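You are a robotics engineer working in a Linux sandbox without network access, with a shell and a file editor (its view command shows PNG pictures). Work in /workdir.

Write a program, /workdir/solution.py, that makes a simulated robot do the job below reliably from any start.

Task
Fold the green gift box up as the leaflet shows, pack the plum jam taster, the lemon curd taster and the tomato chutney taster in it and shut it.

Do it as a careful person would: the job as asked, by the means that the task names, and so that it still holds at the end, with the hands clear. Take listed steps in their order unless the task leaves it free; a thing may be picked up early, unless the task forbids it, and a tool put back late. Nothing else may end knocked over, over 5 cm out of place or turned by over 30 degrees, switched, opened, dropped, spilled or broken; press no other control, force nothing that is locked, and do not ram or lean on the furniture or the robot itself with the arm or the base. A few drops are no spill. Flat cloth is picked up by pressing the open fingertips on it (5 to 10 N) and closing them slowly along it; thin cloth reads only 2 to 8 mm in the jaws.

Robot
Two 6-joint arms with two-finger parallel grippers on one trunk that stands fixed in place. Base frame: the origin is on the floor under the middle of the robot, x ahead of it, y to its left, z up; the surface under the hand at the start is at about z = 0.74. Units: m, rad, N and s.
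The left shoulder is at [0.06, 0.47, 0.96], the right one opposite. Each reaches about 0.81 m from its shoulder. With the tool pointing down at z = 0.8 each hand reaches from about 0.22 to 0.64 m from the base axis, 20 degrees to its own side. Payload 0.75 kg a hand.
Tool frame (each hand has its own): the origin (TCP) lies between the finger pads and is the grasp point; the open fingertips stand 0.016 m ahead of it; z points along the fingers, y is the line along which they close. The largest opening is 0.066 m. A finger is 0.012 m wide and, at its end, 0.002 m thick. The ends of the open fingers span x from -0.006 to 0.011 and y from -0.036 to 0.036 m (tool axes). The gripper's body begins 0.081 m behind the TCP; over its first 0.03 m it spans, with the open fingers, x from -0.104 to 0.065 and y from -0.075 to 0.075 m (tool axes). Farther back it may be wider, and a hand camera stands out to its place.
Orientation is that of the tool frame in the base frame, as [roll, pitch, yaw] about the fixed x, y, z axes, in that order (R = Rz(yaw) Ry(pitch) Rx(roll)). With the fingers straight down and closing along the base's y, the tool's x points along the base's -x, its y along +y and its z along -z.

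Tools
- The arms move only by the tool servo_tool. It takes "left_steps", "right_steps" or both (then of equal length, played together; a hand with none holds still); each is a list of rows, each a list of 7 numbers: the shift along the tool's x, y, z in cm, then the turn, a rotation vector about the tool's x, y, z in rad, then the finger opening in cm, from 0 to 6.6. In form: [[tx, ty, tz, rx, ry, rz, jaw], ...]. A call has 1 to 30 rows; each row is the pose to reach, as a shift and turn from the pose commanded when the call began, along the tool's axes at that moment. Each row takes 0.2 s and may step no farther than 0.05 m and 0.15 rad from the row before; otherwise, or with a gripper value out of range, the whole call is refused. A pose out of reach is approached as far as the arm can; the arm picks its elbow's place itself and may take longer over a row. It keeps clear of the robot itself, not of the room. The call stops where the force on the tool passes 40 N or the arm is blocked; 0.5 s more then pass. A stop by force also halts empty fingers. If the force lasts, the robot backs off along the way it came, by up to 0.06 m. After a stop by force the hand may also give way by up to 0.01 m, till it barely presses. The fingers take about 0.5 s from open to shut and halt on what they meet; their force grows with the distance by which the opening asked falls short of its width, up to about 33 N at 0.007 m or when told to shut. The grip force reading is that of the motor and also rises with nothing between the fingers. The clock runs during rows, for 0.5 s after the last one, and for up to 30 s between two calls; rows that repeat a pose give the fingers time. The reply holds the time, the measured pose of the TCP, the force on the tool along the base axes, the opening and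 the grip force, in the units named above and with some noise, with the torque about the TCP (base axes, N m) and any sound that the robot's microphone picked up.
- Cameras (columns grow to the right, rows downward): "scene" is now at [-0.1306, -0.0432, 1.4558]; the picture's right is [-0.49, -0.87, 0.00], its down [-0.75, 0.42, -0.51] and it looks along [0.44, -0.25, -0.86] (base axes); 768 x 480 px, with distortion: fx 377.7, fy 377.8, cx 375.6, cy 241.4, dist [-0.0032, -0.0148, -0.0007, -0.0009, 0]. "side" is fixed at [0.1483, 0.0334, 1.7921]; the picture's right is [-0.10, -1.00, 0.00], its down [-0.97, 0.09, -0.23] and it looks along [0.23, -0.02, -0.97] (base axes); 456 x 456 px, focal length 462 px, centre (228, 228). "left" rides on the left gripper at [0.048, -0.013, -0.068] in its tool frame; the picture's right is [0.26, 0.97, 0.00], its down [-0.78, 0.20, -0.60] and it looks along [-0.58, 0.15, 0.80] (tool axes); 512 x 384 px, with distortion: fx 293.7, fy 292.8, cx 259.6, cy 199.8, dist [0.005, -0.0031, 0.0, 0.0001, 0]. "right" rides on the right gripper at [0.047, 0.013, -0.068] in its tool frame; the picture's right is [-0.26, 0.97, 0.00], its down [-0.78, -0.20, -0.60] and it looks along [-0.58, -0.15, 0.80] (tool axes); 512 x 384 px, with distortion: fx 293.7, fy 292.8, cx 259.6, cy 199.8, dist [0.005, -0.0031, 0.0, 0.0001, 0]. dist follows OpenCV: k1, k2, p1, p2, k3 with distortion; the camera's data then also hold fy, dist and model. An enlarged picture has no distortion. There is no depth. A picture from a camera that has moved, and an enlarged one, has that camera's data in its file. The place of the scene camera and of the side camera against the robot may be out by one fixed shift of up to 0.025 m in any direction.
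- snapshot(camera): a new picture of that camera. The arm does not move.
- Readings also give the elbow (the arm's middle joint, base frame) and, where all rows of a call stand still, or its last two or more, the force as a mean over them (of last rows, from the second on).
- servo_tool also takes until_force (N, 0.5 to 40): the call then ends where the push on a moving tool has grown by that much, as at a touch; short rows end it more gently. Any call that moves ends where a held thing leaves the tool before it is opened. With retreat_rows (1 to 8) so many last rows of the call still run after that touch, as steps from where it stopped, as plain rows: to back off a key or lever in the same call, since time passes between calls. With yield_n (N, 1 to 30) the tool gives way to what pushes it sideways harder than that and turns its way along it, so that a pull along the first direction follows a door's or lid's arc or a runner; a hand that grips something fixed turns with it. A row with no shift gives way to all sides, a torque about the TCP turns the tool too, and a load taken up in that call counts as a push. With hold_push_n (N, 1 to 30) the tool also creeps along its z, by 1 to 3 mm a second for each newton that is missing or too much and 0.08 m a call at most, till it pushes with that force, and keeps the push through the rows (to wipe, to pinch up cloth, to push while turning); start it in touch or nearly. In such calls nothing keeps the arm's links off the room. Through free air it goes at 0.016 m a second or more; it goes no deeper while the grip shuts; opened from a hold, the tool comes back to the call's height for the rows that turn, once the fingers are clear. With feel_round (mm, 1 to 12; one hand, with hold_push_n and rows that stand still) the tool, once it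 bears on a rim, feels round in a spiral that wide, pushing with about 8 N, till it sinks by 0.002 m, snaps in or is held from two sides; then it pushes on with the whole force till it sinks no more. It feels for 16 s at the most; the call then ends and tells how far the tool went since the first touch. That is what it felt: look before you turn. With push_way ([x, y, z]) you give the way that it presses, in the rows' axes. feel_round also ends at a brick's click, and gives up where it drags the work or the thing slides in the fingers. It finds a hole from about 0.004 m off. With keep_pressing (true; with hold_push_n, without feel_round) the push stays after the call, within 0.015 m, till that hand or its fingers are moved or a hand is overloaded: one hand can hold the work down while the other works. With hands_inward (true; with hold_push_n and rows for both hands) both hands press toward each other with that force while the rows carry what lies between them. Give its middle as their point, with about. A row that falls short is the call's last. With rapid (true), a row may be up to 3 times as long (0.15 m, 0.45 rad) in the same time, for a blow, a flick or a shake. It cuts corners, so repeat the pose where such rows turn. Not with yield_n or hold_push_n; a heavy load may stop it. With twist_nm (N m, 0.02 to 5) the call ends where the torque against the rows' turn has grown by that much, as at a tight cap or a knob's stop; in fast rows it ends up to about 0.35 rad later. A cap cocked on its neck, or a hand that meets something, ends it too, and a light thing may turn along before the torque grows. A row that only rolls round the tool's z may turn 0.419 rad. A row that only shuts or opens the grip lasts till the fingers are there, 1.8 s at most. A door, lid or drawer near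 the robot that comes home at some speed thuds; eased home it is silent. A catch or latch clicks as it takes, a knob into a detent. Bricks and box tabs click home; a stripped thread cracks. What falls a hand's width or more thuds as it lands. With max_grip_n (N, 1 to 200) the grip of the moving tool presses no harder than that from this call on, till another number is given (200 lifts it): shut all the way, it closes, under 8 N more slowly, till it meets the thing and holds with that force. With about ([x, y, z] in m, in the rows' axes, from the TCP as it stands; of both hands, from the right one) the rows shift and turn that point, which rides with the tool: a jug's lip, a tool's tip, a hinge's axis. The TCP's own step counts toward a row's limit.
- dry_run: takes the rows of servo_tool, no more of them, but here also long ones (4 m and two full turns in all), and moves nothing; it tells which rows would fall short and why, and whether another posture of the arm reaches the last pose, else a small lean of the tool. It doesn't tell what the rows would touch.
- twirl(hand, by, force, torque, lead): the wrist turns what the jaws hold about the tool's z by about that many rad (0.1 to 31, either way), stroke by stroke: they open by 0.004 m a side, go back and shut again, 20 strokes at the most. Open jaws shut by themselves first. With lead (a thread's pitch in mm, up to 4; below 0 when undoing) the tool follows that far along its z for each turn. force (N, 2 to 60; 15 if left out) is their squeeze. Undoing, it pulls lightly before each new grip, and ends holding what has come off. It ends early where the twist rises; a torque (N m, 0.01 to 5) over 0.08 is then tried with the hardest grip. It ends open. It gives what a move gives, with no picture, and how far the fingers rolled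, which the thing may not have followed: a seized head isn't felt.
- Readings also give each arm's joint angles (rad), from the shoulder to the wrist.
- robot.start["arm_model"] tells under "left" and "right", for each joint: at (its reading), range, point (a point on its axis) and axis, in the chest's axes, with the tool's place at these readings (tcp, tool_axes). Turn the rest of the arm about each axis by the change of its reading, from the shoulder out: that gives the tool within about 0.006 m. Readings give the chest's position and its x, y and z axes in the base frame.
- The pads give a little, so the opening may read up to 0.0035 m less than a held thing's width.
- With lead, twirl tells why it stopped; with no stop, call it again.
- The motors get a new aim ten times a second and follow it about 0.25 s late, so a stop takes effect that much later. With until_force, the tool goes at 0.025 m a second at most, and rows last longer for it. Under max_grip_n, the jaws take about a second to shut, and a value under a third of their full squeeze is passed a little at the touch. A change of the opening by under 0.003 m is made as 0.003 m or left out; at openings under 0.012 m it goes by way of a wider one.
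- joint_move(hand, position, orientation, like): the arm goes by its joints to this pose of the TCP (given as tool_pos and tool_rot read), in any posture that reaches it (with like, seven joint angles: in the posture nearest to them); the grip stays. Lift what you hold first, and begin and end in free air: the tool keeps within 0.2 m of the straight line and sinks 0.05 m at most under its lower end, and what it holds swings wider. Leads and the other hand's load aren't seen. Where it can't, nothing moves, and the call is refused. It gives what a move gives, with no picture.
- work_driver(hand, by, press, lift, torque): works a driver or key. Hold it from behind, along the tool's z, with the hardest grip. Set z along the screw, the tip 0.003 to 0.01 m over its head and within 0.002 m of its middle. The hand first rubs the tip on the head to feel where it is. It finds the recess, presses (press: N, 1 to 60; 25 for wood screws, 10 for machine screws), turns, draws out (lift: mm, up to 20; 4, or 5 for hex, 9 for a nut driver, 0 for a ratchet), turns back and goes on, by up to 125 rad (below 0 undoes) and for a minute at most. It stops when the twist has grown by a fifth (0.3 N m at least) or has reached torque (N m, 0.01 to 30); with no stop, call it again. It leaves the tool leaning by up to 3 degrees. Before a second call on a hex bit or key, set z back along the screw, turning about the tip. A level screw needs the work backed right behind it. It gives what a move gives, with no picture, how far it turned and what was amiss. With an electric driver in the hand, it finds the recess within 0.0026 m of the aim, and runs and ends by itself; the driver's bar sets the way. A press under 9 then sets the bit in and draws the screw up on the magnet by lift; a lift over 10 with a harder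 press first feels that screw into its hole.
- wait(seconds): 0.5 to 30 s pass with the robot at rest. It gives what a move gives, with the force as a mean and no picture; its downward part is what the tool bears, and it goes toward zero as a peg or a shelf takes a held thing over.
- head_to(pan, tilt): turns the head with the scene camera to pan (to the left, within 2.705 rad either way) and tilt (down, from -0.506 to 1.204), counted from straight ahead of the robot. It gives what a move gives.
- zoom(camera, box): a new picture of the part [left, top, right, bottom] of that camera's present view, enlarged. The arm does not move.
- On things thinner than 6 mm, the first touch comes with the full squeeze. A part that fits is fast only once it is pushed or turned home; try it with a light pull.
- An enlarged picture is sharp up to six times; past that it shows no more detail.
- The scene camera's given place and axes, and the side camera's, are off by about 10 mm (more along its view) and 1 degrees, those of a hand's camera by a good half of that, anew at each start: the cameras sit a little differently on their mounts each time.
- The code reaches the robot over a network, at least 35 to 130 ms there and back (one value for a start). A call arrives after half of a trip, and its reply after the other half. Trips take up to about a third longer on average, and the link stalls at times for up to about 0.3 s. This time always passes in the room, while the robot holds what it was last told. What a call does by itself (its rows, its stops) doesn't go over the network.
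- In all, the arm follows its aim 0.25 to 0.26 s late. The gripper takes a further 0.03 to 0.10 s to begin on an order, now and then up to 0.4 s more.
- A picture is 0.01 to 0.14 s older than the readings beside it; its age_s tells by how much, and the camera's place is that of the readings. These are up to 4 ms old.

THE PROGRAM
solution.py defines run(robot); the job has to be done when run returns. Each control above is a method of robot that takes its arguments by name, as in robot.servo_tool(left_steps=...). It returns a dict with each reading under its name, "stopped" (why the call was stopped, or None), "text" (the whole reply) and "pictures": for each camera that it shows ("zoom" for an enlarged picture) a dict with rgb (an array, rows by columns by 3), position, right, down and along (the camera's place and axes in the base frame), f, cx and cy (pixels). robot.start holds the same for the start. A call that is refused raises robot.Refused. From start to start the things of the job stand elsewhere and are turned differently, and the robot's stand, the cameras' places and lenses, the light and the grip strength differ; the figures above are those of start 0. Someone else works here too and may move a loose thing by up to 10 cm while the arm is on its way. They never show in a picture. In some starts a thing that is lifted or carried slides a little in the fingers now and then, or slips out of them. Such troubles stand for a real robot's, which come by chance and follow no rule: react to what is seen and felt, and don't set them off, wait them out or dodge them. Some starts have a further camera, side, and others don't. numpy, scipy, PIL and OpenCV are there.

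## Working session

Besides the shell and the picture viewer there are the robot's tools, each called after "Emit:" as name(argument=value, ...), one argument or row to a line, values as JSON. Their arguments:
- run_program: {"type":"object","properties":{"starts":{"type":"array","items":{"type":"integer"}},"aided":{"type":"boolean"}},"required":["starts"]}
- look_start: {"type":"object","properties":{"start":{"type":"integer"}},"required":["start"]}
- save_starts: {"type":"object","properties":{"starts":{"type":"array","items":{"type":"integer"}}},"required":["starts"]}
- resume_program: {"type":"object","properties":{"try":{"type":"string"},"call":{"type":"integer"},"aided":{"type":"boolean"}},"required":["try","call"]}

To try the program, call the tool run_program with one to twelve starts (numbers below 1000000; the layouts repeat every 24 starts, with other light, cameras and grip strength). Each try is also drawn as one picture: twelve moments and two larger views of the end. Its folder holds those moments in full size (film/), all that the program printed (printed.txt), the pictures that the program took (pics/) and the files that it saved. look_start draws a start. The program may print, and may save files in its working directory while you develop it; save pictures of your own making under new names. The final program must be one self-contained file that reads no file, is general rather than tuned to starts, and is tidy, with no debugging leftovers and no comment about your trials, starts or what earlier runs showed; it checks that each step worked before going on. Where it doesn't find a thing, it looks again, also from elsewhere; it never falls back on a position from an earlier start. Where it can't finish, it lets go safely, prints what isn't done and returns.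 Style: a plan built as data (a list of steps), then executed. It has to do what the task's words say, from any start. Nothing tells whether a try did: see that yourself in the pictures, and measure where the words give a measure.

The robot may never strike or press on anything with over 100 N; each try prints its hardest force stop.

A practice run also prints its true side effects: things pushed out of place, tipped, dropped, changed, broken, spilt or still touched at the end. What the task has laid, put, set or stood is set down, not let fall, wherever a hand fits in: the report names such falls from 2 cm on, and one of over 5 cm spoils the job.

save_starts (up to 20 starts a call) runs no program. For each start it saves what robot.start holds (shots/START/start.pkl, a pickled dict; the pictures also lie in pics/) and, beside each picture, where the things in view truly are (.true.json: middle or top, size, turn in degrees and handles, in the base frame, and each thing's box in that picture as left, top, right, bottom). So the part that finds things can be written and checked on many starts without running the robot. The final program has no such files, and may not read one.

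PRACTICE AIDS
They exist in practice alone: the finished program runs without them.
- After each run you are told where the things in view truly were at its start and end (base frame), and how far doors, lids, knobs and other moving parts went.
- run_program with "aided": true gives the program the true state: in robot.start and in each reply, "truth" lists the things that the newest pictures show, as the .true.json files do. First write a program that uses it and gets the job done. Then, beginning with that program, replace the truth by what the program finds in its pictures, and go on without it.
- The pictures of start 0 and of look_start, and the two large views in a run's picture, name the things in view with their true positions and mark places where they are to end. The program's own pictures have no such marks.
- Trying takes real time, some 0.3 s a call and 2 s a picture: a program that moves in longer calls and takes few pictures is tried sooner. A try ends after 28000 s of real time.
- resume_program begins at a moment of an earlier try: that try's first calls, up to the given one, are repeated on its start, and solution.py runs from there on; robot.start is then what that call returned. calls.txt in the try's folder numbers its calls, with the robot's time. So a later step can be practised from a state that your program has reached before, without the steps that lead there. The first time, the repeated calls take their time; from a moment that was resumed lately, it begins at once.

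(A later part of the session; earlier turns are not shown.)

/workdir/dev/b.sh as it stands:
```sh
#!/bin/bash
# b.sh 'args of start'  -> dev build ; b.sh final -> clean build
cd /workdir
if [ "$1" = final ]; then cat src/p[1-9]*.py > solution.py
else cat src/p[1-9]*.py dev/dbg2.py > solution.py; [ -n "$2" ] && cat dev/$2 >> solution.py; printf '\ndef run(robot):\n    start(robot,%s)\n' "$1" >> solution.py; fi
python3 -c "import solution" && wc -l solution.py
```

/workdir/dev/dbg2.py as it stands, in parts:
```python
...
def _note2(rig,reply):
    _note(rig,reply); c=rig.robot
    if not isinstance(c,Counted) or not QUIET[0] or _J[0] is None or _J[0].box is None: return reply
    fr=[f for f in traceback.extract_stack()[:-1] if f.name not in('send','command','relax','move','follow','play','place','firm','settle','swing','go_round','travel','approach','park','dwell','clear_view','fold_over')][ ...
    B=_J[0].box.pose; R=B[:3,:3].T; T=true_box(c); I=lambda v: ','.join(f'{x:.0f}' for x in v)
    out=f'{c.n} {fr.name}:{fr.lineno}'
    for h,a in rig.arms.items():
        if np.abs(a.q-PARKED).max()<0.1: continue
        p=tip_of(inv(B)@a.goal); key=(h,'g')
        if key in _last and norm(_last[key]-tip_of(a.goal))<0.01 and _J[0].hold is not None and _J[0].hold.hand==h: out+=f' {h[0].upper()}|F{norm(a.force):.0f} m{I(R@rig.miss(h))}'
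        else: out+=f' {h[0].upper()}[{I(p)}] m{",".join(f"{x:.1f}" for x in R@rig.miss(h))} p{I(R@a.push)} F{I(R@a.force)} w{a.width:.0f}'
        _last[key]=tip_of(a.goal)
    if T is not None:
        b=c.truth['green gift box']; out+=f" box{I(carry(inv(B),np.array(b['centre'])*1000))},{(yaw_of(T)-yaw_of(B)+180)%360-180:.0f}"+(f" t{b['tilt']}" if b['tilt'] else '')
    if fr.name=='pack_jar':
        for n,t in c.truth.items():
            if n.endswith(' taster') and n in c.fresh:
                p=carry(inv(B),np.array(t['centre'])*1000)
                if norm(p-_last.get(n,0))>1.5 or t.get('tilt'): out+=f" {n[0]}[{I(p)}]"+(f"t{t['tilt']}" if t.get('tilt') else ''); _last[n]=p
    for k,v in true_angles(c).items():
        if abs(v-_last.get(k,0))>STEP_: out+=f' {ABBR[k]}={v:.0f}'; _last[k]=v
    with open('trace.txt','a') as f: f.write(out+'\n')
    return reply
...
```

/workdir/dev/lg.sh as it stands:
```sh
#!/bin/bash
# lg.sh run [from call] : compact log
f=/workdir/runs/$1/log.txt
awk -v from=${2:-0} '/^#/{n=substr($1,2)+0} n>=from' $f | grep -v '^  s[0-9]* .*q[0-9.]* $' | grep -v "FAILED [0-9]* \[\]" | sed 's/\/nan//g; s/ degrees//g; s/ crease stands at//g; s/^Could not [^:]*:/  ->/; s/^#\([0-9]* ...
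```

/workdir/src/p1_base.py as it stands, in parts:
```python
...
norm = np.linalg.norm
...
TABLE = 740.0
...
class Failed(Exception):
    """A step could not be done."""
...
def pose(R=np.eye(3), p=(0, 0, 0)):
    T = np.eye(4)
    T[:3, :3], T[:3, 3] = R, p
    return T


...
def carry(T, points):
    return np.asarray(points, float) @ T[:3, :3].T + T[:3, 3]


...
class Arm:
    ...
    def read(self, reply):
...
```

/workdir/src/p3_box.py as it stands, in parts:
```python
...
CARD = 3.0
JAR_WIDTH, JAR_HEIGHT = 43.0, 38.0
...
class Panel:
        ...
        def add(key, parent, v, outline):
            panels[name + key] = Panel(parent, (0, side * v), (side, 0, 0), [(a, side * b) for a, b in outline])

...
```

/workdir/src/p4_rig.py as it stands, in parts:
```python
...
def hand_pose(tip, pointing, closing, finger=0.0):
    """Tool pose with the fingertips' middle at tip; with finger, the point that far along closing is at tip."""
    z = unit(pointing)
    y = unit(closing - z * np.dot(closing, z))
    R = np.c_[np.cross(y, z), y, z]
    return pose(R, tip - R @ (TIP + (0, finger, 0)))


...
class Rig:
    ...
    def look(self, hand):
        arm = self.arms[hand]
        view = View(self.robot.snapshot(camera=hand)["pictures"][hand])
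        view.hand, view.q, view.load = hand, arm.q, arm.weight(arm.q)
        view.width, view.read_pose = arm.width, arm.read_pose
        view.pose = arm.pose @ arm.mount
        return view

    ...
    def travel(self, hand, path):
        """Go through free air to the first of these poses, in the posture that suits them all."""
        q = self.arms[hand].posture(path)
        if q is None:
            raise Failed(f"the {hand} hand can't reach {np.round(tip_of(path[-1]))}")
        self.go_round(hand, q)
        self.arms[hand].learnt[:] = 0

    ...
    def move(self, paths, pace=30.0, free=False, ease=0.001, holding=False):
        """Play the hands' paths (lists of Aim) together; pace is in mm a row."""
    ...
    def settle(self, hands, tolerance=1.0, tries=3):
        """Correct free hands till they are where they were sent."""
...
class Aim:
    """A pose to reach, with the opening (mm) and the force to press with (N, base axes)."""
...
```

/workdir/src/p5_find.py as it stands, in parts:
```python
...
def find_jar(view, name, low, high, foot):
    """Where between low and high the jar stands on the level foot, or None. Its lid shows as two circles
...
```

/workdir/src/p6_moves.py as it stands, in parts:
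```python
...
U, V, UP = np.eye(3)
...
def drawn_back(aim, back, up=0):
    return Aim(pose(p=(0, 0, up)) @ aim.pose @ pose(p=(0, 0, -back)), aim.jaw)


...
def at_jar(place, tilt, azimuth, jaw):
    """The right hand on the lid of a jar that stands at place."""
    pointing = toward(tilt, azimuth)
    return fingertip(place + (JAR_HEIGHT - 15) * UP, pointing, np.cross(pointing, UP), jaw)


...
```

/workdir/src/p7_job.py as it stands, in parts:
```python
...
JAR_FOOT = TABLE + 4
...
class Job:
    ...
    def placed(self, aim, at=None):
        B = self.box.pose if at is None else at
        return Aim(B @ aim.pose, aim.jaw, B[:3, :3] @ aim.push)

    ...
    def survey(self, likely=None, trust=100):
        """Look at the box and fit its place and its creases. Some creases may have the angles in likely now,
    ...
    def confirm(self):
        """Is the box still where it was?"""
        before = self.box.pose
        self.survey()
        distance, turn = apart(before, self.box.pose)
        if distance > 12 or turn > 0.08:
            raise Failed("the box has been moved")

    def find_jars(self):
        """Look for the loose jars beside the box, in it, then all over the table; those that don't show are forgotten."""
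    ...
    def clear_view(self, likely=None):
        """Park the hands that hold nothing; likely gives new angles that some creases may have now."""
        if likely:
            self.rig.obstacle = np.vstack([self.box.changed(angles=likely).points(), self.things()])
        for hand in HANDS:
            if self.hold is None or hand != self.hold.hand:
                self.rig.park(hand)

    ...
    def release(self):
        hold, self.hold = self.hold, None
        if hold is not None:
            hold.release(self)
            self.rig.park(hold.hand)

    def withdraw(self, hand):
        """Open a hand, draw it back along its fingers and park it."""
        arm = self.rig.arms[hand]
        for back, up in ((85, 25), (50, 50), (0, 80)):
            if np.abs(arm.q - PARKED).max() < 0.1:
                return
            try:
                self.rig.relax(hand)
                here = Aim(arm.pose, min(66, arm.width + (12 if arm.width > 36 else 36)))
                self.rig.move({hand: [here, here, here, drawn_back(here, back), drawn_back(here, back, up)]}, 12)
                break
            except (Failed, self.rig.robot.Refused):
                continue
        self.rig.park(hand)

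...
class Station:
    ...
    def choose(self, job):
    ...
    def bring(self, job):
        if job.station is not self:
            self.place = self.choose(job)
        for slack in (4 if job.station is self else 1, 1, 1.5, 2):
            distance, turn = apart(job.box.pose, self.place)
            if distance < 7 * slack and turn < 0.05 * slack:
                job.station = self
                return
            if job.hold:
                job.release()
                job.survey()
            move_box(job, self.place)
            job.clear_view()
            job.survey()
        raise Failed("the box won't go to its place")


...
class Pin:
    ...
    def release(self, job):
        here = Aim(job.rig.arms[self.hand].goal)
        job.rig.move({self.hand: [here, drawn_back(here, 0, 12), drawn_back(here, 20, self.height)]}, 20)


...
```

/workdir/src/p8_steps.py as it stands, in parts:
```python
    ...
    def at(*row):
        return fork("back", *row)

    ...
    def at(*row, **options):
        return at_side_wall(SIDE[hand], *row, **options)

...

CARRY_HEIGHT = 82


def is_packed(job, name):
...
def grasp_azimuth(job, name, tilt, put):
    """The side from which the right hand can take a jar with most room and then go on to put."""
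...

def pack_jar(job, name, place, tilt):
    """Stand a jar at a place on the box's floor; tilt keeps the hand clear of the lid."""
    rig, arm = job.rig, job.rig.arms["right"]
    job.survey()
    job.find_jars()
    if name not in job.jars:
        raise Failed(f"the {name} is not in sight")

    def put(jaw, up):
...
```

```bash
cd /workdir && python3 - <<'E'
s=open('src/p8_steps.py').read()
i=s.index("def pack_jar(")
s=s[:i]+'''def seek_jar(job, name):
    """Look for a jar with the head's camera and, if that doesn't show it, with the right hand's."""
    job.find_jars()
    for spot in LOOKOUTS:
        if name in job.jars:
            return
        job.rig.travel("right", [hand_pose(np.array([spot[0] - 110, spot[1], TABLE + 230]), -UP, V)])
        foot = find_jar(job.rig.look("right"), name, np.subtract(spot, 160), np.add(spot, 160), JAR_FOOT)
        if foot is not None:
            job.jars[name] = foot
    if name not in job.jars:
        raise Failed(f"the {name} is not in sight")


def holds_jar(arm):
    return abs(arm.width - JAR_WIDTH + 2) < 3


def grasp_jar(job, name, take):
    """Come down on a jar under the eye of the hand's camera and shut the jaws on its lid."""
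    rig = job.rig
    for height in (70, 35):
        rig.move({"right": [take(58, height)] * 2}, free=True)
        rig.settle(["right"])
        foot = find_jar(rig.look("right"), name, job.jars[name][:2] - 45, job.jars[name][:2] + 45, JAR_FOOT)
        if foot is None or (height < 50 and norm(foot - job.jars[name]) > 10):
            raise Failed(f"the {name} is not under the hand")
        job.jars[name] = foot
    rig.move({"right": [take(58, 22), take(58, 0)]}, 12, free=True)
    rig.settle(["right"])
    rig.move({"right": [take(30, 0)] * 4})
    if not holds_jar(rig.arms["right"]):
        raise Failed(f"the {name} is not in the jaws")


def set_jar_down(rig, at):
    """Lower the held jar from above a place, let go and draw the hand up; at gives the aims there."""
    for height, pace in ((50, 15), (7, 10)):
        rig.move({"right": [at(30, height)]}, pace, free=True, holding=True)
        rig.settle(["right"])
    rig.move({"right": [at(30, -1.5)]}, 3, holding=True)
    rig.move({"right": [at(50, -1)] * 3})
    rig.move({"right": [at(50, 20)] + [drawn_back(at(50, 20), 20, 50)] * 3}, 12)


def carry_jar(job, name, place, tilt):
    """Bring a jar to its place, or back to where it stood if the way turns out to be barred."""
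    rig, arm = job.rig, job.rig.arms["right"]

    def put(jaw, up):
        return job.placed(drawn_back(at_jar(np.array([*place, CARD]), tilt, 0, jaw), 0, up))

    def take(jaw, up):
        return drawn_back(at_jar(job.jars[name], tilt, azimuth, jaw), 0, up)

    azimuth = grasp_azimuth(job, name, tilt, put(30, CARRY_HEIGHT))
    rig.travel("right", [aim.pose for aim in (take(58, 90), take(58, 0), take(58, 90), put(30, CARRY_HEIGHT), put(30, 0))])
    grasp_jar(job, name, take)
    try:
        rig.move({"right": [take(30, 20), take(30, CARRY_HEIGHT)]}, 15, holding=True)
        rig.move({"right": [put(30, CARRY_HEIGHT)]}, 25, holding=True)
        job.confirm()
        set_jar_down(rig, put)
    except Failed:
        if holds_jar(arm):
            up = drawn_back(Aim(arm.pose, 30), 0, take(30, CARRY_HEIGHT).pose[2, 3] - arm.pose[2, 3])
            rig.move({"right": [up, take(30, CARRY_HEIGHT)]}, 20, holding=True)
            set_jar_down(rig, take)
        raise


def pack_jar(job, name, place, tilt):
    """Stand a jar at a place on the box's floor; tilt keeps the hand clear of the lid."""
    def is_there(foot):
        return foot is not None and norm(foot - carry(job.box.pose, (*place, CARD))) < 9

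    job.survey()
    seek_jar(job, name)
    foot = job.jars[name]
    if not is_there(foot):
        carry_jar(job, name, place, tilt)
        middle = job.box.pose[:2, 3]
        foot = find_jar(job.rig.look("right"), name, middle - 80, middle + 80, TABLE + CARD)
    if is_there(foot):
        job.packed.add(name)
        del job.jars[name]
    job.clear_view()
'''
s=s.replace('''CARRY_HEIGHT = 82
''','''CARRY_HEIGHT = 82
LOOKOUTS = ((400, -150), (400, -350), (560, -350), (560, -150), (480, -20))
''')
open('src/p8_steps.py','w').write(s)
s=open('src/p7_job.py').read()
s=s.replace('''        if job.station is not self:
            self.place = self.choose(job)
''','''        if job.station is not self:
            job.let_box_go()
            job.find_jars()
            self.place = self.choose(job)
''')
s=s.replace('''            if job.hold:
                job.release()
                job.survey()
            move_box''','''            job.let_box_go()
            move_box''')
s=s.replace('''    def withdraw(self, hand):''','''    def let_box_go(self):
        if self.hold is not None:
            self.release()
            self.survey()

    def withdraw(self, hand):''')
open('src/p7_job.py','w').write(s)
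s=open('dev/dbg2.py').read()
s=s.replace("if fr.name=='pack_jar':","if fr.name in('pack_jar','carry_jar','set_jar_down','grasp_jar'):")
open('dev/dbg2.py','w').write(s)
E
dev/b.sh 'attempts=3'
```

```text
2238 solution.py
```

Emit:
run_program(
  starts=[9,5,16,10,1,3,12,13],
  aided=true,
)

```text
start 9: the program ran to its end; ended at 1456 s after 927 calls; force stops 0; side effects: none; picture: runs/101_start9/film.png
truly, at the start (base frame, m): green gift box middle [0.268, 0.207, 0.741], turned -104.0 degrees; plum jam taster middle [0.335, -0.226, 0.764], turned -89.0 degrees; green gift box inside top [0.272, 0.206, 0.743], turned -104.0 degrees; lemon curd taster middle [0.398, -0.225, 0.764], turned -89.0 degrees; tomato chutney taster middle [0.461, -0.224, 0.764], turned -89.0 degrees; green gift box back wall middle [0.355, 0.186, 0.741], turned to -0.0 degrees (shut 90.0, open 0.0); green gift box lid middle [0.439, 0.165, 0.741], turned to -0.0 degrees (shut 90.0, open 0.0); green gift box right back ear middle [0.326, 0.075, 0.741], turned to 0.0 degrees (shut 90.0, open 0.0); green gift box right lid wing middle [0.414, 0.062, 0.741], turned to 0.0 degrees (shut 90.0, open 0.0); green gift box left back ear middle [0.381, 0.298, 0.741], turned to 0.0 degrees (shut 90.0, open 0.0); green gift box left lid wing middle [0.465, 0.268, 0.741], turned to 0.0 degrees (shut 90.0, open 0.0); green gift box tuck flap middle [0.521, 0.145, 0.741], turned to -0.0 degrees (shut 90.0, open 0.0); green gift box right outer wall middle [0.238, 0.085, 0.741], turned to -0.0 degrees (shut 90.0, open 0.0); green gift box left outer wall middle [0.298, 0.33, 0.741], turned to -0.0 degrees (shut 90.0, open 0.0); green gift box right wall top middle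 [0.229, 0.05, 0.741], turned to 0.0 degrees (shut 90.0, open 0.0); taster tray middle [0.398, -0.225, 0.746], turned -89.0 degrees
truly, at the end (base frame, m): green gift box middle [0.331, 0.093, 0.741], turned -88.0 degrees; plum jam taster middle [0.357, 0.096, 0.762], turned -95.0 degrees; green gift box inside top [0.335, 0.094, 0.743], turned -88.0 degrees; lemon curd taster middle [0.316, 0.127, 0.762], turned -92.0 degrees; tomato chutney taster middle [0.322, 0.061, 0.762], turned -84.0 degrees; green gift box left wall top middle [0.329, 0.184, 0.807], turned to 82.5 degrees (shut 90.0, open 0.0); green gift box left outer wall middle [0.329, 0.187, 0.774], turned to 89.6 degrees (shut 90.0, open 0.0); green gift box left inner wall middle [0.329, 0.18, 0.775], turned to 96.8 degrees (shut 90.0, open 0.0); green gift box left front ear middle [0.297, 0.183, 0.773], turned to 89.5 degrees (shut 90.0, open 0.0); green gift box left back ear middle [0.36, 0.184, 0.772], turned to 89.5 degrees (shut 90.0, open 0.0); taster tray middle [0.398, -0.225, 0.746], turned -89.0 degrees; green gift box left lid wing middle [0.33, 0.172, 0.781], turned to 98.7 degrees (shut 90.0, open 0.0)
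truly, parts that move: green gift box back wall turns from 90 (shut) to 0 (open) degrees: -0 at the start, -0 to 134.4 on the way, 91.1 at the end; green gift box lid turns from 90 (shut) to 0 (open) degrees: -0 at the start, -2.9 to 91.2 on the way, 91.2 at the end; green gift box right back ear turns from 90 (shut) to 0 (open) degrees: 0 at the start, -0.3 to 147.9 on the way, 89.5 at the end; green gift box right lid wing turns from 90 (shut) to 0 (open) degrees: 0 at the start, -1 to 167.4 on the way, 98.2 at the end; green gift box left back ear turns from 90 (shut) to 0 (open) degrees: 0 at the start, -5.1 to 153.6 on the way, 89.5 at the end; green gift box left lid wing turns from 90 (shut) to 0 (open) degrees: 0 at the start, -0.9 to 166 on the way, 98.7 at the end; green gift box tuck flap turns from 90 (shut) to 0 (open) degrees: -0 at the start, -0 to 136.2 on the way, 88.4 at the end; green gift box right outer wall turns from 90 (shut) to 0 (open) degrees: -0 at the start, -0 to 90.8 on the way, 89.6 at the end
DONE 927 1456.3

start 5: the program ran to its end; ended at 849 s after 543 calls; force stops 0; side effects: none; picture: runs/101_start5/film.png
truly, at the start (base frame, m): green gift box middle [0.329, 0.187, 0.741], turned -66.0 degrees; plum jam taster middle [0.514, -0.2, 0.764], turned 92.0 degrees; green gift box inside top [0.333, 0.188, 0.743], turned -66.0 degrees; lemon curd taster middle [0.451, -0.202, 0.764], turned 92.0 degrees; tomato chutney taster middle [0.388, -0.204, 0.764], turned 92.0 degrees; green gift box back wall middle [0.41, 0.223, 0.741], turned to -0.0 degrees (shut 90.0, open 0.0); green gift box right back ear middle [0.456, 0.118, 0.741], turned to 0.0 degrees (shut 90.0, open 0.0); green gift box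 right outer wall middle [0.381, 0.072, 0.741], turned to -0.0 degrees (shut 90.0, open 0.0); green gift box front wall middle [0.248, 0.15, 0.741], turned to 0.0 degrees (shut 90.0, open 0.0); green gift box left back ear middle [0.362, 0.328, 0.741], turned to 0.0 degrees (shut 90.0, open 0.0); green gift box lid middle [0.49, 0.259, 0.741], turned to -0.0 degrees (shut 90.0, open 0.0); green gift box left outer wall middle [0.277, 0.302, 0.741], turned to -0.0 degrees (shut 90.0, open 0.0); green gift box right wall top middle [0.396, 0.039, 0.741], turned to 0.0 degrees (shut 90.0, open 0.0); green gift box right lid wing middle [0.534, 0.163, 0.741], turned to 0.0 degrees (shut 90.0, open 0.0); green gift box right front ear middle [0.296, 0.046, 0.741], turned to -0.0 degrees (shut 90.0, open 0.0); green gift box left wall top middle [0.262, 0.334, 0.741], turned to 0.0 degrees (shut 90.0, open 0.0)
truly, at the end (base frame, m): green gift box middle [0.372, 0.223, 0.741], turned -98.0 degrees; plum jam taster middle [0.514, -0.2, 0.764], turned 92.0 degrees; green gift box inside top [0.376, 0.222, 0.743], turned -98.0 degrees; lemon curd taster middle [0.451, -0.202, 0.764], turned 92.0 degrees; tomato chutney taster middle [0.388, -0.204, 0.764], turned 92.0 degrees; green gift box left lid wing middle [0.475, 0.315, 0.857], turned to 1.3 degrees (shut 90.0, open 0.0); green gift box left inner wall middle [0.399, 0.418, 0.742], turned to 0.1 degrees (shut 90.0, open 0.0); green gift box left front ear middle [0.351, 0.315, 0.775], turned to 93.5 degrees (shut 90.0, open 0.0); green gift box left wall top middle [0.395, 0.383, 0.742], turned to 0.8 degrees (shut 90.0, open 0.0); green gift box tuck flap middle [0.485, 0.207, 0.937], turned to -0.0 degrees (shut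 90.0, open 0.0); green gift box left back ear middle [0.425, 0.305, 0.778], turned to 92.1 degrees (shut 90.0, open 0.0); green gift box left outer wall middle [0.39, 0.347, 0.742], turned to 0.2 degrees (shut 90.0, open 0.0); green gift box lid middle [0.461, 0.21, 0.857], turned to -1.0 degrees (shut 90.0, open 0.0); green gift box front wall middle [0.314, 0.231, 0.774], turned to 85.1 degrees (shut 90.0, open 0.0); green gift box back wall middle [0.437, 0.214, 0.773], turned to 74.3 degrees (shut 90.0, open 0.0)
truly, parts that move: green gift box back wall turns from 90 (shut) to 0 (open) degrees: -0 at the start, -0 to 132.2 on the way, 74.3 at the end; green gift box right back ear turns from 90 (shut) to 0 (open) degrees: 0 at the start, 0 to 142.8 on the way, 83.2 at the end; green gift box right outer wall turns from 90 (shut) to 0 (open) degrees: -0 at the start, -0 to 20.2 on the way, 5.3 at the end; green gift box front wall turns from 90 (shut) to 0 (open) degrees: 0 at the start, 0 to 146.6 on the way, 85.1 at the end; green gift box left back ear turns from 90 (shut) to 0 (open) degrees: 0 at the start, -1.8 to 155.2 on the way, 92.1 at the end; green gift box lid turns from 90 (shut) to 0 (open) degrees: -0 at the start, -2.6 to 0.6 on the way, -1 at the end; green gift box left outer wall turns from 90 (shut) to 0 (open) degrees: -0 at the start, -0 to 2.7 on the way, 0.2 at the end; green gift box right wall top turns from 90 (shut) to 0 (open) degrees: 0 at the start, -0.1 to 8.9 on the way, 0.1 at the end
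UNDONE 543 849.2 raise the right side wall

start 16: the program ran to its end; ended at 1442 s after 886 calls; force stops 0; side effects: none; picture: runs/101_start16/film.png
truly, at the start (base frame, m): green gift box middle [0.287, 0.163, 0.741], turned -100.0 degrees; plum jam taster middle [0.338, -0.117, 0.764], turned -164.0 degrees; green gift box inside top [0.291, 0.162, 0.743], turned -100.0 degrees; lemon curd taster middle [0.356, -0.177, 0.764], turned -164.0 degrees; tomato chutney taster middle [0.374, -0.238, 0.764], turned -164.0 degrees; green gift box back wall middle [0.375, 0.147, 0.741], turned to -0.0 degrees (shut 90.0, open 0.0); green gift box right back ear middle [0.353, 0.034, 0.741], turned to 0.0 degrees (shut 90.0, open 0.0); green gift box right outer wall middle [0.265, 0.039, 0.741], turned to -0.0 degrees (shut 90.0, open 0.0); green gift box lid middle [0.461, 0.132, 0.741], turned to -0.0 degrees (shut 90.0, open 0.0); green gift box right wall top middle [0.259, 0.003, 0.741], turned to 0.0 degrees (shut 90.0, open 0.0); green gift box right lid wing middle [0.442, 0.027, 0.741], turned to 0.0 degrees (shut 90.0, open 0.0); green gift box front wall middle [0.2, 0.178, 0.741], turned to 0.0 degrees (shut 90.0, open 0.0); green gift box left back ear middle [0.394, 0.26, 0.741], turned to 0.0 degrees (shut 90.0, open 0.0); green gift box right front ear middle [0.181, 0.065, 0.741], turned to -0.0 degrees (shut 90.0, open 0.0); green gift box left outer wall middle [0.31, 0.287, 0.741], turned to -0.0 degrees (shut 90.0, open 0.0); green gift box right inner wall middle [0.252, -0.031, 0.741], turned to 0.0 degrees (shut 90.0, open 0.0)
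truly, at the end (base frame, m): green gift box middle [0.333, 0.094, 0.741], turned -89.0 degrees; green gift box inside top [0.337, 0.094, 0.743], turned -89.0 degrees; tomato chutney taster middle [0.334, 0.062, 0.762], turned -160.0 degrees; green gift box left wall top middle [0.331, 0.184, 0.807], turned to 88.5 degrees (shut 90.0, open 0.0); green gift box left outer wall middle [0.331, 0.188, 0.774], turned to 89.6 degrees (shut 90.0, open 0.0); green gift box left front ear middle [0.3, 0.183, 0.773], turned to 89.5 degrees (shut 90.0, open 0.0); green gift box left inner wall middle [0.331, 0.18, 0.775], turned to 90.8 degrees (shut 90.0, open 0.0); green gift box left back ear middle [0.362, 0.185, 0.772], turned to 89.5 degrees (shut 90.0, open 0.0); green gift box left lid wing middle [0.333, 0.173, 0.781], turned to 98.5 degrees (shut 90.0, open 0.0)
truly, parts that move: green gift box back wall turns from 90 (shut) to 0 (open) degrees: -0 at the start, -0 to 130.8 on the way, 91.1 at the end; green gift box right back ear turns from 90 (shut) to 0 (open) degrees: 0 at the start, 0 to 147.6 on the way, 89.5 at the end; green gift box right outer wall turns from 90 (shut) to 0 (open) degrees: -0 at the start, -0 to 91.4 on the way, 89.6 at the end; green gift box lid turns from 90 (shut) to 0 (open) degrees: -0 at the start, -3.4 to 90.8 on the way, 90.7 at the end; green gift box right wall top turns from 90 (shut) to 0 (open) degrees: 0 at the start, 0 to 96 on the way, 81 at the end; green gift box right lid wing turns from 90 (shut) to 0 (open) degrees: 0 at the start, -0.6 to 166.8 on the way, 99.6 at the end; green gift box front wall turns from 90 (shut) to 0 (open) degrees: 0 at the start, 0 to 147 on the way, 89.2 at the end; green gift box left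 back ear turns from 90 (shut) to 0 (open) degrees: 0 at the start, -1.9 to 149.3 on the way, 89.5 at the end
DONE 886 1441.4

start 10: the program ran to its end; ended at 1427 s after 930 calls; force stops 0; side effects: none; picture: runs/101_start10/film.png
truly, at the start (base frame, m): green gift box middle [0.32, 0.215, 0.741], turned -61.0 degrees; plum jam taster middle [0.262, -0.201, 0.764], turned -23.0 degrees; green gift box inside top [0.324, 0.217, 0.743], turned -61.0 degrees; lemon curd taster middle [0.287, -0.143, 0.764], turned -23.0 degrees; tomato chutney taster middle [0.312, -0.086, 0.764], turned -23.0 degrees; green gift box front wall middle [0.243, 0.172, 0.741], turned to 0.0 degrees (shut 90.0, open 0.0); green gift box right outer wall middle [0.381, 0.105, 0.741], turned to -0.0 degrees (shut 90.0, open 0.0); green gift box right front ear middle [0.299, 0.072, 0.741], turned to -0.0 degrees (shut 90.0, open 0.0); taster tray middle [0.287, -0.143, 0.746], turned -23.0 degrees; green gift box right wall top middle [0.399, 0.074, 0.741], turned to 0.0 degrees (shut 90.0, open 0.0); green gift box back wall middle [0.398, 0.258, 0.741], turned to -0.0 degrees (shut 90.0, open 0.0); green gift box right back ear middle [0.453, 0.157, 0.741], turned to 0.0 degrees (shut 90.0, open 0.0); green gift box right inner wall middle [0.416, 0.043, 0.741], turned to 0.0 degrees (shut 90.0, open 0.0); green gift box left front ear middle [0.188, 0.273, 0.741], turned to -0.0 degrees (shut 90.0, open 0.0); green gift box left outer wall middle [0.259, 0.325, 0.741], turned to -0.0 degrees (shut 90.0, open 0.0); green gift box left back ear middle [0.341, 0.358, 0.741], turned to 0.0 degrees (shut 90.0, open 0.0)
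truly, at the end (base frame, m): green gift box middle [0.34, 0.097, 0.741], turned -88.0 degrees; plum jam taster middle [0.365, 0.098, 0.762], turned 77.0 degrees; green gift box inside top [0.344, 0.097, 0.743], turned -88.0 degrees; lemon curd taster middle [0.325, 0.128, 0.762], turned 63.0 degrees; tomato chutney taster middle [0.332, 0.064, 0.762], turned -55.0 degrees; green gift box left wall top middle [0.337, 0.187, 0.807], turned to 89.2 degrees (shut 90.0, open 0.0); green gift box left outer wall middle [0.337, 0.19, 0.774], turned to 89.6 degrees (shut 90.0, open 0.0); green gift box left front ear middle [0.305, 0.185, 0.773], turned to 89.5 degrees (shut 90.0, open 0.0); green gift box left inner wall middle [0.337, 0.183, 0.775], turned to 90.2 degrees (shut 90.0, open 0.0); green gift box left back ear middle [0.367, 0.188, 0.772], turned to 89.5 degrees (shut 90.0, open 0.0); green gift box left lid wing middle [0.338, 0.175, 0.781], turned to 98.5 degrees (shut 90.0, open 0.0)
truly, parts that move: green gift box front wall turns from 90 (shut) to 0 (open) degrees: 0 at the start, 0 to 146.4 on the way, 89.3 at the end; green gift box right outer wall turns from 90 (shut) to 0 (open) degrees: -0 at the start, -0 to 90.4 on the way, 89.6 at the end; green gift box right front ear turns from 90 (shut) to 0 (open) degrees: -0 at the start, -27.5 to 156.6 on the way, 89.5 at the end; green gift box right wall top turns from 90 (shut) to 0 (open) degrees: 0 at the start, 0 to 99.3 on the way, 91.1 at the end; green gift box back wall turns from 90 (shut) to 0 (open) degrees: -0 at the start, -0 to 132.8 on the way, 91 at the end; green gift box right back ear turns from 90 (shut) to 0 (open) degrees: 0 at the start, 0 to 150.4 on the way, 89.5 at the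 end; green gift box right inner wall turns from 90 (shut) to 0 (open) degrees: 0 at the start, -0.2 to 110 on the way, 88.3 at the end; green gift box left front ear turns from 90 (shut) to 0 (open) degrees: -0 at the start, -27.9 to 161.5 on the way, 89.5 at the end
DONE 930 1427.4

start 1: the program ran to its end; ended at 1466 s after 999 calls; force stops 0; side effects: none; picture: runs/101_start1/film.png
truly, at the start (base frame, m): green gift box middle [0.363, 0.147, 0.741], turned -58.0 degrees; plum jam taster middle [0.5, -0.157, 0.764], turned 157.0 degrees; green gift box inside top [0.367, 0.149, 0.743], turned -58.0 degrees; lemon curd taster middle [0.475, -0.215, 0.764], turned 157.0 degrees; tomato chutney taster middle [0.45, -0.273, 0.764], turned 157.0 degrees; green gift box front wall middle [0.288, 0.101, 0.741], turned to 0.0 degrees (shut 90.0, open 0.0); green gift box right front ear middle [0.349, 0.003, 0.741], turned to -0.0 degrees (shut 90.0, open 0.0); green gift box right outer wall middle [0.429, 0.04, 0.741], turned to -0.0 degrees (shut 90.0, open 0.0); green gift box right wall top middle [0.448, 0.009, 0.741], turned to 0.0 degrees (shut 90.0, open 0.0); green gift box left front ear middle [0.228, 0.199, 0.741], turned to -0.0 degrees (shut 90.0, open 0.0); green gift box back wall middle [0.439, 0.194, 0.741], turned to -0.0 degrees (shut 90.0, open 0.0); green gift box left outer wall middle [0.297, 0.254, 0.741], turned to -0.0 degrees (shut 90.0, open 0.0); green gift box right back ear middle [0.498, 0.095, 0.741], turned to 0.0 degrees (shut 90.0, open 0.0); green gift box right inner wall middle [0.466, -0.021, 0.741], turned to 0.0 degrees (shut 90.0, open 0.0); green gift box left wall top middle [0.278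, 0.285, 0.741], turned to 0.0 degrees (shut 90.0, open 0.0); green gift box left back ear middle [0.378, 0.291, 0.741], turned to 0.0 degrees (shut 90.0, open 0.0)
truly, at the end (base frame, m): green gift box middle [0.331, 0.104, 0.741], turned -87.0 degrees; plum jam taster middle [0.364, 0.11, 0.762], turned -152.0 degrees; green gift box inside top [0.335, 0.105, 0.743], turned -87.0 degrees; lemon curd taster middle [0.318, 0.134, 0.762], turned -149.0 degrees; tomato chutney taster middle [0.335, 0.072, 0.762], turned 174.0 degrees; green gift box left wall top middle [0.327, 0.194, 0.807], turned to 89.1 degrees (shut 90.0, open 0.0); green gift box left outer wall middle [0.327, 0.198, 0.774], turned to 89.6 degrees (shut 90.0, open 0.0); green gift box left back ear middle [0.358, 0.196, 0.772], turned to 89.5 degrees (shut 90.0, open 0.0); green gift box left inner wall middle [0.327, 0.191, 0.775], turned to 90.3 degrees (shut 90.0, open 0.0); green gift box left front ear middle [0.295, 0.193, 0.773], turned to 89.5 degrees (shut 90.0, open 0.0); green gift box left lid wing middle [0.329, 0.183, 0.78], turned to 97.6 degrees (shut 90.0, open 0.0)
truly, parts that move: green gift box front wall turns from 90 (shut) to 0 (open) degrees: 0 at the start, 0 to 147.4 on the way, 89.2 at the end; green gift box right front ear turns from 90 (shut) to 0 (open) degrees: -0 at the start, -29.4 to 156.3 on the way, 89.6 at the end; green gift box right outer wall turns from 90 (shut) to 0 (open) degrees: -0 at the start, -0 to 90.4 on the way, 89.6 at the end; green gift box right wall top turns from 90 (shut) to 0 (open) degrees: 0 at the start, 0 to 99 on the way, 81 at the end; green gift box left front ear turns from 90 (shut) to 0 (open) degrees: -0 at the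 start, -29.8 to 157.2 on the way, 89.5 at the end; green gift box back wall turns from 90 (shut) to 0 (open) degrees: -0 at the start, -0 to 134.4 on the way, 91.2 at the end; green gift box left outer wall turns from 90 (shut) to 0 (open) degrees: -0 at the start, -0.4 to 90.4 on the way, 89.6 at the end; green gift box right back ear turns from 90 (shut) to 0 (open) degrees: 0 at the start, -2.6 to 142.6 on the way, 89.5 at the end
DONE 999 1466.0

start 3: the program ran to its end; ended at 1513 s after 985 calls; force stops 0; side effects: none; picture: runs/101_start3/film.png
truly, at the start (base frame, m): green gift box middle [0.287, 0.039, 0.741], turned -79.0 degrees; plum jam taster middle [0.383, -0.381, 0.764], turned -17.0 degrees; green gift box inside top [0.291, 0.039, 0.743], turned -79.0 degrees; lemon curd taster middle [0.401, -0.321, 0.764], turned -17.0 degrees; tomato chutney taster middle [0.419, -0.261, 0.764], turned -17.0 degrees; green gift box back wall middle [0.375, 0.055, 0.741], turned to -0.0 degrees (shut 90.0, open 0.0); green gift box lid middle [0.46, 0.072, 0.741], turned to -0.0 degrees (shut 90.0, open 0.0); green gift box right back ear middle [0.395, -0.058, 0.741], turned to 0.0 degrees (shut 90.0, open 0.0); green gift box left back ear middle [0.351, 0.168, 0.741], turned to 0.0 degrees (shut 90.0, open 0.0); green gift box right outer wall middle [0.311, -0.085, 0.741], turned to -0.0 degrees (shut 90.0, open 0.0); green gift box right lid wing middle [0.48, -0.032, 0.741], turned to 0.0 degrees (shut 90.0, open 0.0); green gift box left outer wall middle [0.263, 0.162, 0.741], turned to -0.0 degrees (shut 90.0, open 0.0); green gift box left lid wing middle [0.44, 0.176, 0.741], turned to 0.0 degrees (shut 90.0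, open 0.0); green gift box front wall middle [0.2, 0.022, 0.741], turned to 0.0 degrees (shut 90.0, open 0.0); green gift box right wall top middle [0.317, -0.12, 0.741], turned to 0.0 degrees (shut 90.0, open 0.0); green gift box left wall top middle [0.257, 0.198, 0.741], turned to 0.0 degrees (shut 90.0, open 0.0)
truly, at the end (base frame, m): green gift box middle [0.339, 0.092, 0.741], turned -88.0 degrees; plum jam taster middle [0.369, 0.093, 0.762], turned -16.0 degrees; green gift box inside top [0.343, 0.093, 0.743], turned -88.0 degrees; lemon curd taster middle [0.324, 0.124, 0.762], turned -28.0 degrees; tomato chutney taster middle [0.336, 0.06, 0.762], turned -8.0 degrees; taster tray middle [0.401, -0.321, 0.746], turned -17.0 degrees; green gift box left wall top middle [0.336, 0.183, 0.807], turned to 85.1 degrees (shut 90.0, open 0.0); green gift box left outer wall middle [0.336, 0.186, 0.774], turned to 89.6 degrees (shut 90.0, open 0.0); green gift box left front ear middle [0.304, 0.182, 0.773], turned to 89.5 degrees (shut 90.0, open 0.0); green gift box left inner wall middle [0.336, 0.179, 0.775], turned to 94.2 degrees (shut 90.0, open 0.0); green gift box left back ear middle [0.367, 0.184, 0.772], turned to 89.5 degrees (shut 90.0, open 0.0); green gift box left lid wing middle [0.338, 0.171, 0.78], turned to 97.4 degrees (shut 90.0, open 0.0)
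truly, parts that move: green gift box back wall turns from 90 (shut) to 0 (open) degrees: -0 at the start, -0 to 132.6 on the way, 91 at the end; green gift box lid turns from 90 (shut) to 0 (open) degrees: -0 at the start, -2.3 to 91.4 on the way, 91.3 at the end; green gift box right back ear turns from 90 (shut) to 0 (open) degrees: 0 at the start, 0 to 147.5 on the way, 89.5 at the end; green gift box left back ear turns from 90 (shut) to 0 (open) degrees: 0 at the start, -2.2 to 155.6 on the way, 89.5 at the end; green gift box right outer wall turns from 90 (shut) to 0 (open) degrees: -0 at the start, -0 to 90.4 on the way, 89.6 at the end; green gift box right lid wing turns from 90 (shut) to 0 (open) degrees: 0 at the start, -1.1 to 170.8 on the way, 98.2 at the end; green gift box left outer wall turns from 90 (shut) to 0 (open) degrees: -0 at the start, -0 to 90.4 on the way, 89.6 at the end; green gift box left lid wing turns from 90 (shut) to 0 (open) degrees: 0 at the start, -0.2 to 166.6 on the way, 97.4 at the end
DONE 985 1513.1

start 12: the program ran to its end; ended at 1020 s after 637 calls; force stops 0; side effects: none; picture: runs/101_start12/film.png
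truly, at the start (base frame, m): green gift box middle [0.297, 0.208, 0.741], turned -96.0 degrees; plum jam taster middle [0.361, -0.191, 0.764], turned 77.0 degrees; green gift box inside top [0.301, 0.207, 0.743], turned -96.0 degrees; lemon curd taster middle [0.3, -0.177, 0.764], turned 77.0 degrees; tomato chutney taster middle [0.239, -0.163, 0.764], turned 77.0 degrees; green gift box right back ear middle [0.373, 0.085, 0.741], turned to 0.0 degrees (shut 90.0, open 0.0); green gift box right outer wall middle [0.285, 0.082, 0.741], turned to -0.0 degrees (shut 90.0, open 0.0); green gift box right wall top middle [0.281, 0.047, 0.741], turned to 0.0 degrees (shut 90.0, open 0.0); green gift box back wall middle [0.386, 0.199, 0.741], turned to -0.0 degrees (shut 90.0, open 0.0); green gift box right inner wall middle [0.278, 0.011, 0.741], turned to 0.0 degrees (shut 90.0, open 0.0); green gift box right lid wing middle [0.463, 0.085, 0.741], turned to 0.0 degrees (shut 90.0, open 0.0); green gift box right front ear middle [0.199, 0.102, 0.741], turned to -0.0 degrees (shut 90.0, open 0.0); green gift box lid middle [0.473, 0.19, 0.741], turned to -0.0 degrees (shut 90.0, open 0.0); green gift box front wall middle [0.209, 0.216, 0.741], turned to 0.0 degrees (shut 90.0, open 0.0); taster tray middle [0.3, -0.177, 0.746], turned 77.0 degrees; green gift box left back ear middle [0.396, 0.314, 0.741], turned to 0.0 degrees (shut 90.0, open 0.0)
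truly, at the end (base frame, m): green gift box middle [0.37, 0.222, 0.741], turned -99.0 degrees; plum jam taster middle [0.361, -0.191, 0.764], turned 77.0 degrees; green gift box inside top [0.374, 0.221, 0.743], turned -99.0 degrees; lemon curd taster middle [0.3, -0.177, 0.764], turned 77.0 degrees; tomato chutney taster middle [0.239, -0.163, 0.764], turned 77.0 degrees; green gift box left lid wing middle [0.474, 0.313, 0.857], turned to 1.3 degrees (shut 90.0, open 0.0); green gift box left inner wall middle [0.4, 0.417, 0.742], turned to 0.1 degrees (shut 90.0, open 0.0); green gift box left front ear middle [0.347, 0.314, 0.776], turned to 95.1 degrees (shut 90.0, open 0.0); green gift box left wall top middle [0.394, 0.382, 0.742], turned to 0.5 degrees (shut 90.0, open 0.0); green gift box left back ear middle [0.424, 0.305, 0.778], turned to 88.4 degrees (shut 90.0, open 0.0); green gift box tuck flap middle [0.482, 0.205, 0.937], turned to -0.0 degrees (shut 90.0, open 0.0); green gift box left outer wall middle [0.389, 0.347, 0.742], turned to 0.1 degrees (shut 90.0, open 0.0); green gift box lid middle [0.459, 0.208, 0.857], turned to -1.1 degrees (shut 90.0, open 0.0); green gift box front wall middle [0.309, 0.231, 0.773], turned to 80.7 degrees (shut 90.0, open 0.0); green gift box back wall middle [0.434, 0.212, 0.773], turned to 74.4 degrees (shut 90.0, open 0.0)
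truly, parts that move: green gift box right back ear turns from 90 (shut) to 0 (open) degrees: 0 at the start, 0 to 143.7 on the way, 83.5 at the end; green gift box right outer wall turns from 90 (shut) to 0 (open) degrees: -0 at the start, -0 to 24 on the way, 8 at the end; green gift box right wall top turns from 90 (shut) to 0 (open) degrees: 0 at the start, 0 to 12.1 on the way, 0.6 at the end; green gift box back wall turns from 90 (shut) to 0 (open) degrees: -0 at the start, -0 to 132.4 on the way, 74.4 at the end; green gift box right inner wall turns from 90 (shut) to 0 (open) degrees: 0 at the start, 0 to 110.5 on the way, 64.2 at the end; green gift box right lid wing turns from 90 (shut) to 0 (open) degrees: 0 at the start, -1.1 to 1.2 on the way, 1.2 at the end; green gift box right front ear turns from 90 (shut) to 0 (open) degrees: -0 at the start, -26.6 to 156.7 on the way, 91.8 at the end; green gift box lid turns from 90 (shut) to 0 (open) degrees: -0 at the start, -2.5 to 0.5 on the way, -1.1 at the end
UNDONE 637 1019.5 raise the right side wall

start 13: the program ran to its end; ended at 609 s after 392 calls; force stops 0; side effects: none; picture: runs/101_start13/film.png
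truly, at the start (base frame, m): green gift box middle [0.348, 0.19, 0.741], turned -106.0 degrees; plum jam taster middle [0.263, -0.189, 0.764], turned -61.0 degrees; green gift box inside top [0.352, 0.189, 0.743], turned -106.0 degrees; lemon curd taster middle [0.318, -0.158, 0.764], turned -61.0 degrees; tomato chutney taster middle [0.372, -0.127, 0.764], turned -61.0 degrees; green gift box back wall middle [0.434, 0.165, 0.741], turned to -0.0 degrees (shut 90.0, open 0.0); green gift box front wall middle [0.263, 0.215, 0.741], turned to 0.0 degrees (shut 90.0, open 0.0); green gift box left outer wall middle [0.384, 0.311, 0.741], turned to -0.0 degrees (shut 90.0, open 0.0); green gift box left back ear middle [0.465, 0.276, 0.741], turned to 0.0 degrees (shut 90.0, open 0.0); green gift box right outer wall middle [0.313, 0.069, 0.741], turned to -0.0 degrees (shut 90.0, open 0.0); green gift box right back ear middle [0.4, 0.055, 0.741], turned to 0.0 degrees (shut 90.0, open 0.0); green gift box left front ear middle [0.297, 0.325, 0.741], turned to -0.0 degrees (shut 90.0, open 0.0); green gift box left wall top middle [0.394, 0.345, 0.741], turned to 0.0 degrees (shut 90.0, open 0.0); green gift box lid middle [0.517, 0.14, 0.741], turned to -0.0 degrees (shut 90.0, open 0.0); green gift box right front ear middle [0.232, 0.104, 0.741], turned to -0.0 degrees (shut 90.0, open 0.0); taster tray middle [0.318, -0.158, 0.746], turned -61.0 degrees
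truly, at the end (base frame, m): green gift box middle [0.378, 0.222, 0.741], turned -92.0 degrees; plum jam taster middle [0.263, -0.189, 0.764], turned -61.0 degrees; green gift box inside top [0.382, 0.221, 0.743], turned -92.0 degrees; lemon curd taster middle [0.318, -0.158, 0.764], turned -61.0 degrees; tomato chutney taster middle [0.372, -0.127, 0.764], turned -61.0 degrees; green gift box left lid wing middle [0.485, 0.324, 0.852], turned to 0.0 degrees (shut 90.0, open 0.0); green gift box left front ear middle [0.321, 0.338, 0.772], turned to -7.0 degrees (shut 90.0, open 0.0); green gift box left inner wall middle [0.384, 0.419, 0.742], turned to 0.0 degrees (shut 90.0, open 0.0); green gift box left wall top middle [0.383, 0.383, 0.742], turned to 0.9 degrees (shut 90.0, open 0.0); green gift box left back ear middle [0.448, 0.334, 0.771], turned to 5.6 degrees (shut 90.0, open 0.0); green gift box left outer wall middle [0.382, 0.348, 0.742], turned to 0.1 degrees (shut 90.0, open 0.0); green gift box tuck flap middle [0.514, 0.217, 0.929], turned to -0.0 degrees (shut 90.0, open 0.0); green gift box lid middle [0.481, 0.218, 0.852], turned to -0.7 degrees (shut 90.0, open 0.0); green gift box front wall middle [0.32, 0.223, 0.774], turned to 87.7 degrees (shut 90.0, open 0.0); green gift box back wall middle [0.447, 0.219, 0.772], turned to 67.4 degrees (shut 90.0, open 0.0)
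truly, parts that move: green gift box back wall turns from 90 (shut) to 0 (open) degrees: -0 at the start, -0 to 133 on the way, 67.4 at the end; green gift box front wall turns from 90 (shut) to 0 (open) degrees: 0 at the start, 0 to 146.9 on the way, 87.7 at the end; green gift box left outer wall turns from 90 (shut) to 0 (open) degrees: -0 at the start, -0 to 2.6 on the way, 0.1 at the end; green gift box left back ear turns from 90 (shut) to 0 (open) degrees: 0 at the start, -3.2 to 48.2 on the way, 5.6 at the end; green gift box right outer wall turns from 90 (shut) to 0 (open) degrees: -0 at the start, -0 to 1.4 on the way, 0.2 at the end; green gift box right back ear turns from 90 (shut) to 0 (open) degrees: 0 at the start, 0 to 0 on the way, 0 at the end; green gift box left front ear turns from 90 (shut) to 0 (open) degrees: -0 at the start, -27.9 to 43.5 on the way, -7 at the end; green gift box left wall top turns from 90 (shut) to 0 (open) degrees: 0 at the start, 0 to 1 on the way, 0.9 at the end
UNDONE 392 609.3 raise the front wall
```

```bash
cd /workdir; dev/lg.sh 101_start5 380; echo; dev/lg.sh 101_start12 380; echo; dev/lg.sh 101_start13 230
```

```text
#398 fold right back ear in
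  s434 err[-4  1]0 q0.76 rfe=92/82 rbe=84/83
#434 lift rim of right side wall
  s454 err[-4  1]0 q0.77 rfe=91/82 row=0/-0 riw=22 rwt=9
#454 raise right side wall
  s472 err[-4  1]0 q0.79 row=3/2
  -> right outer 3.
  s475 err[-4  1]0 q0.75 riw=24 rwt=9 row=2
#475 raise right side wall (try 2)
  s507 err[-5  1]0 q0.76 row=4/4
  -> right outer 4.
  s510 err[-5  1]0 q0.71 riw=25 rwt=7 row=4
#510 raise right side wall (try 3)
  s540 err[-5  1]0 q0.75 row=6/5
  -> right outer 6.
  s543 err[-4  0]0 q0.72 riw=25 rwt=7 row=6

#390 fold left back ear in (try 3)
  s433 err[-3  2]-0 q0.74 lbe=90/89
#433 fold right front ear in
  s503 err[-3  1]-0 q0.81 rfe=94/92
#503 fold right back ear in
  s538 err[-3  2]0 q0.81 rbe=85/84
#538 lift rim of right side wall
  s558 err[-3  2]-0 q0.82 row=1/0 riw=18 rwt=9
#558 raise right side wall
  s575 err[-3  3]-0 q0.81 row=4/3
  -> right outer 4.
  s578 err[-3  2]0 q0.78 riw=22 rwt=9 row=3
#578 raise right side wall (try 2)
  s603 err[-3  2]-0 q0.67 row=29/8
  -> right outer 29.
  s606 err[-4  2]0 q0.64 riw=26 rwt=14 row=25
#606 raise right side wall (try 3)
  s634 err[-3  2]-0 q0.76 row=10
  -> right outer 10.
  s637 err[-3  2]0 q0.78 riw=41 rwt=25 row=7

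#255 lift front wall
  s266 err[ 0 -1]-0 q0.64 fw=51/50 lfe=11
#266 raise front wall
  s292 err[0 0]-0 q0.55 rfe=-1/-11 fw=58/86
  -> front 58.
  s296 err[1 0]-0 q0.63 lfe=-0/-3 fw=58/86
#296 raise front wall (try 2)
  s299 err[1 0]-0 q0.66 fw=58/86
  s314 err[1 0]0 q0.61 fw=58/86
  s317 err[1 0]-0 q0.57 rfe=-1/-11 fw=58/86
  s328 err[1 0]-0 q0.56 rfe=-2/-11 fw=58/86
  s348 err[0 0]0 q0.59 rfe=-2/-13 fw=58/88
  -> front 58.
  s352 err[0 0]0 q0.61 lfe=-3/-7 fw=58/88
#352 raise front wall (try 3)
  s356 err[0 0]-0 q0.57 rfe=-1/-13 fw=58/88
  s367 err[0 0]-0 q0.59 rfe=-1/-13 fw=58/88
  s388 err[0 0]0 q0.58 rfe=-2/-13 fw=58/88
  -> front 58.
  s392 err[ 1 -1]0 q0.59 lfe=-0/-7 fw=58/88
```

```bash
cd /workdir && for k in 9 16 10 1 3; do echo == $k; dev/lg.sh 101_start$k | grep -B1 -A0 -- '->\|STOP' | grep -v '^--' | grep -v 'slid$' | cut -c1-120;  dev/lg.sh 101_start$k | tail -3; done
```

```text
== 9
#387 fold right back ear in
#472 roll right side wall in
#622 roll left side wall in
#879 shut lid
  s924 err[4 2]0 q0.57 l=97/91 tf=79/88
#924 take hands away
== 16
#644 pack lemon curd
  FAILED 658 ['pack_jar:1960', 'carry_jar:1939', 'move:747', 'send:733']
  -> a move was stopped in row 5 (right hand): held thing left tool; commanded pose is now measured one.
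  s847 err[1 7]1 q0.77 riw=89/98 rwt=89/81
  s883 err[1 7]1 q0.64 riw=89/98 rwt=89/81 l=97/91 tf=80/89
#883 take hands away
== 10
#402 fold right back ear in
#487 roll right side wall in
#630 roll left side wall in
#874 shut lid
  s927 err[-5  0]0 q0.71 l=96/91 tf=80/89
#927 take hands away
== 1
  s296 err[ 9 -6]-0 q0.60 rfe=-1/-14 fw=58/88
  -> front 58.
#669 roll left side wall in
  s962 err[ 6 -4]-1 q0.68 riw=89/98 rbe=81/90 tf=119/79
  s996 err[ 7 -4]-1 q0.67 riw=89/98 rbe=81/90 l=98/91 tf=119/88
#996 take hands away
== 3
#495 roll right side wall in
#635 roll left side wall in
#742 pack lemon curd
  FAILED 757 ['pack_jar:1960', 'carry_jar:1939', 'move:747', 'send:733']
  -> a move was stopped in row 6 (right hand): held thing left tool; commanded pose is now measured one.
  s947 err[-7  7]1 q0.78 rbe=81/90
  s982 err[-7  6]1 q0.70 rbe=81/90 l=105/91 tf=78/88
#982 take hands away
```

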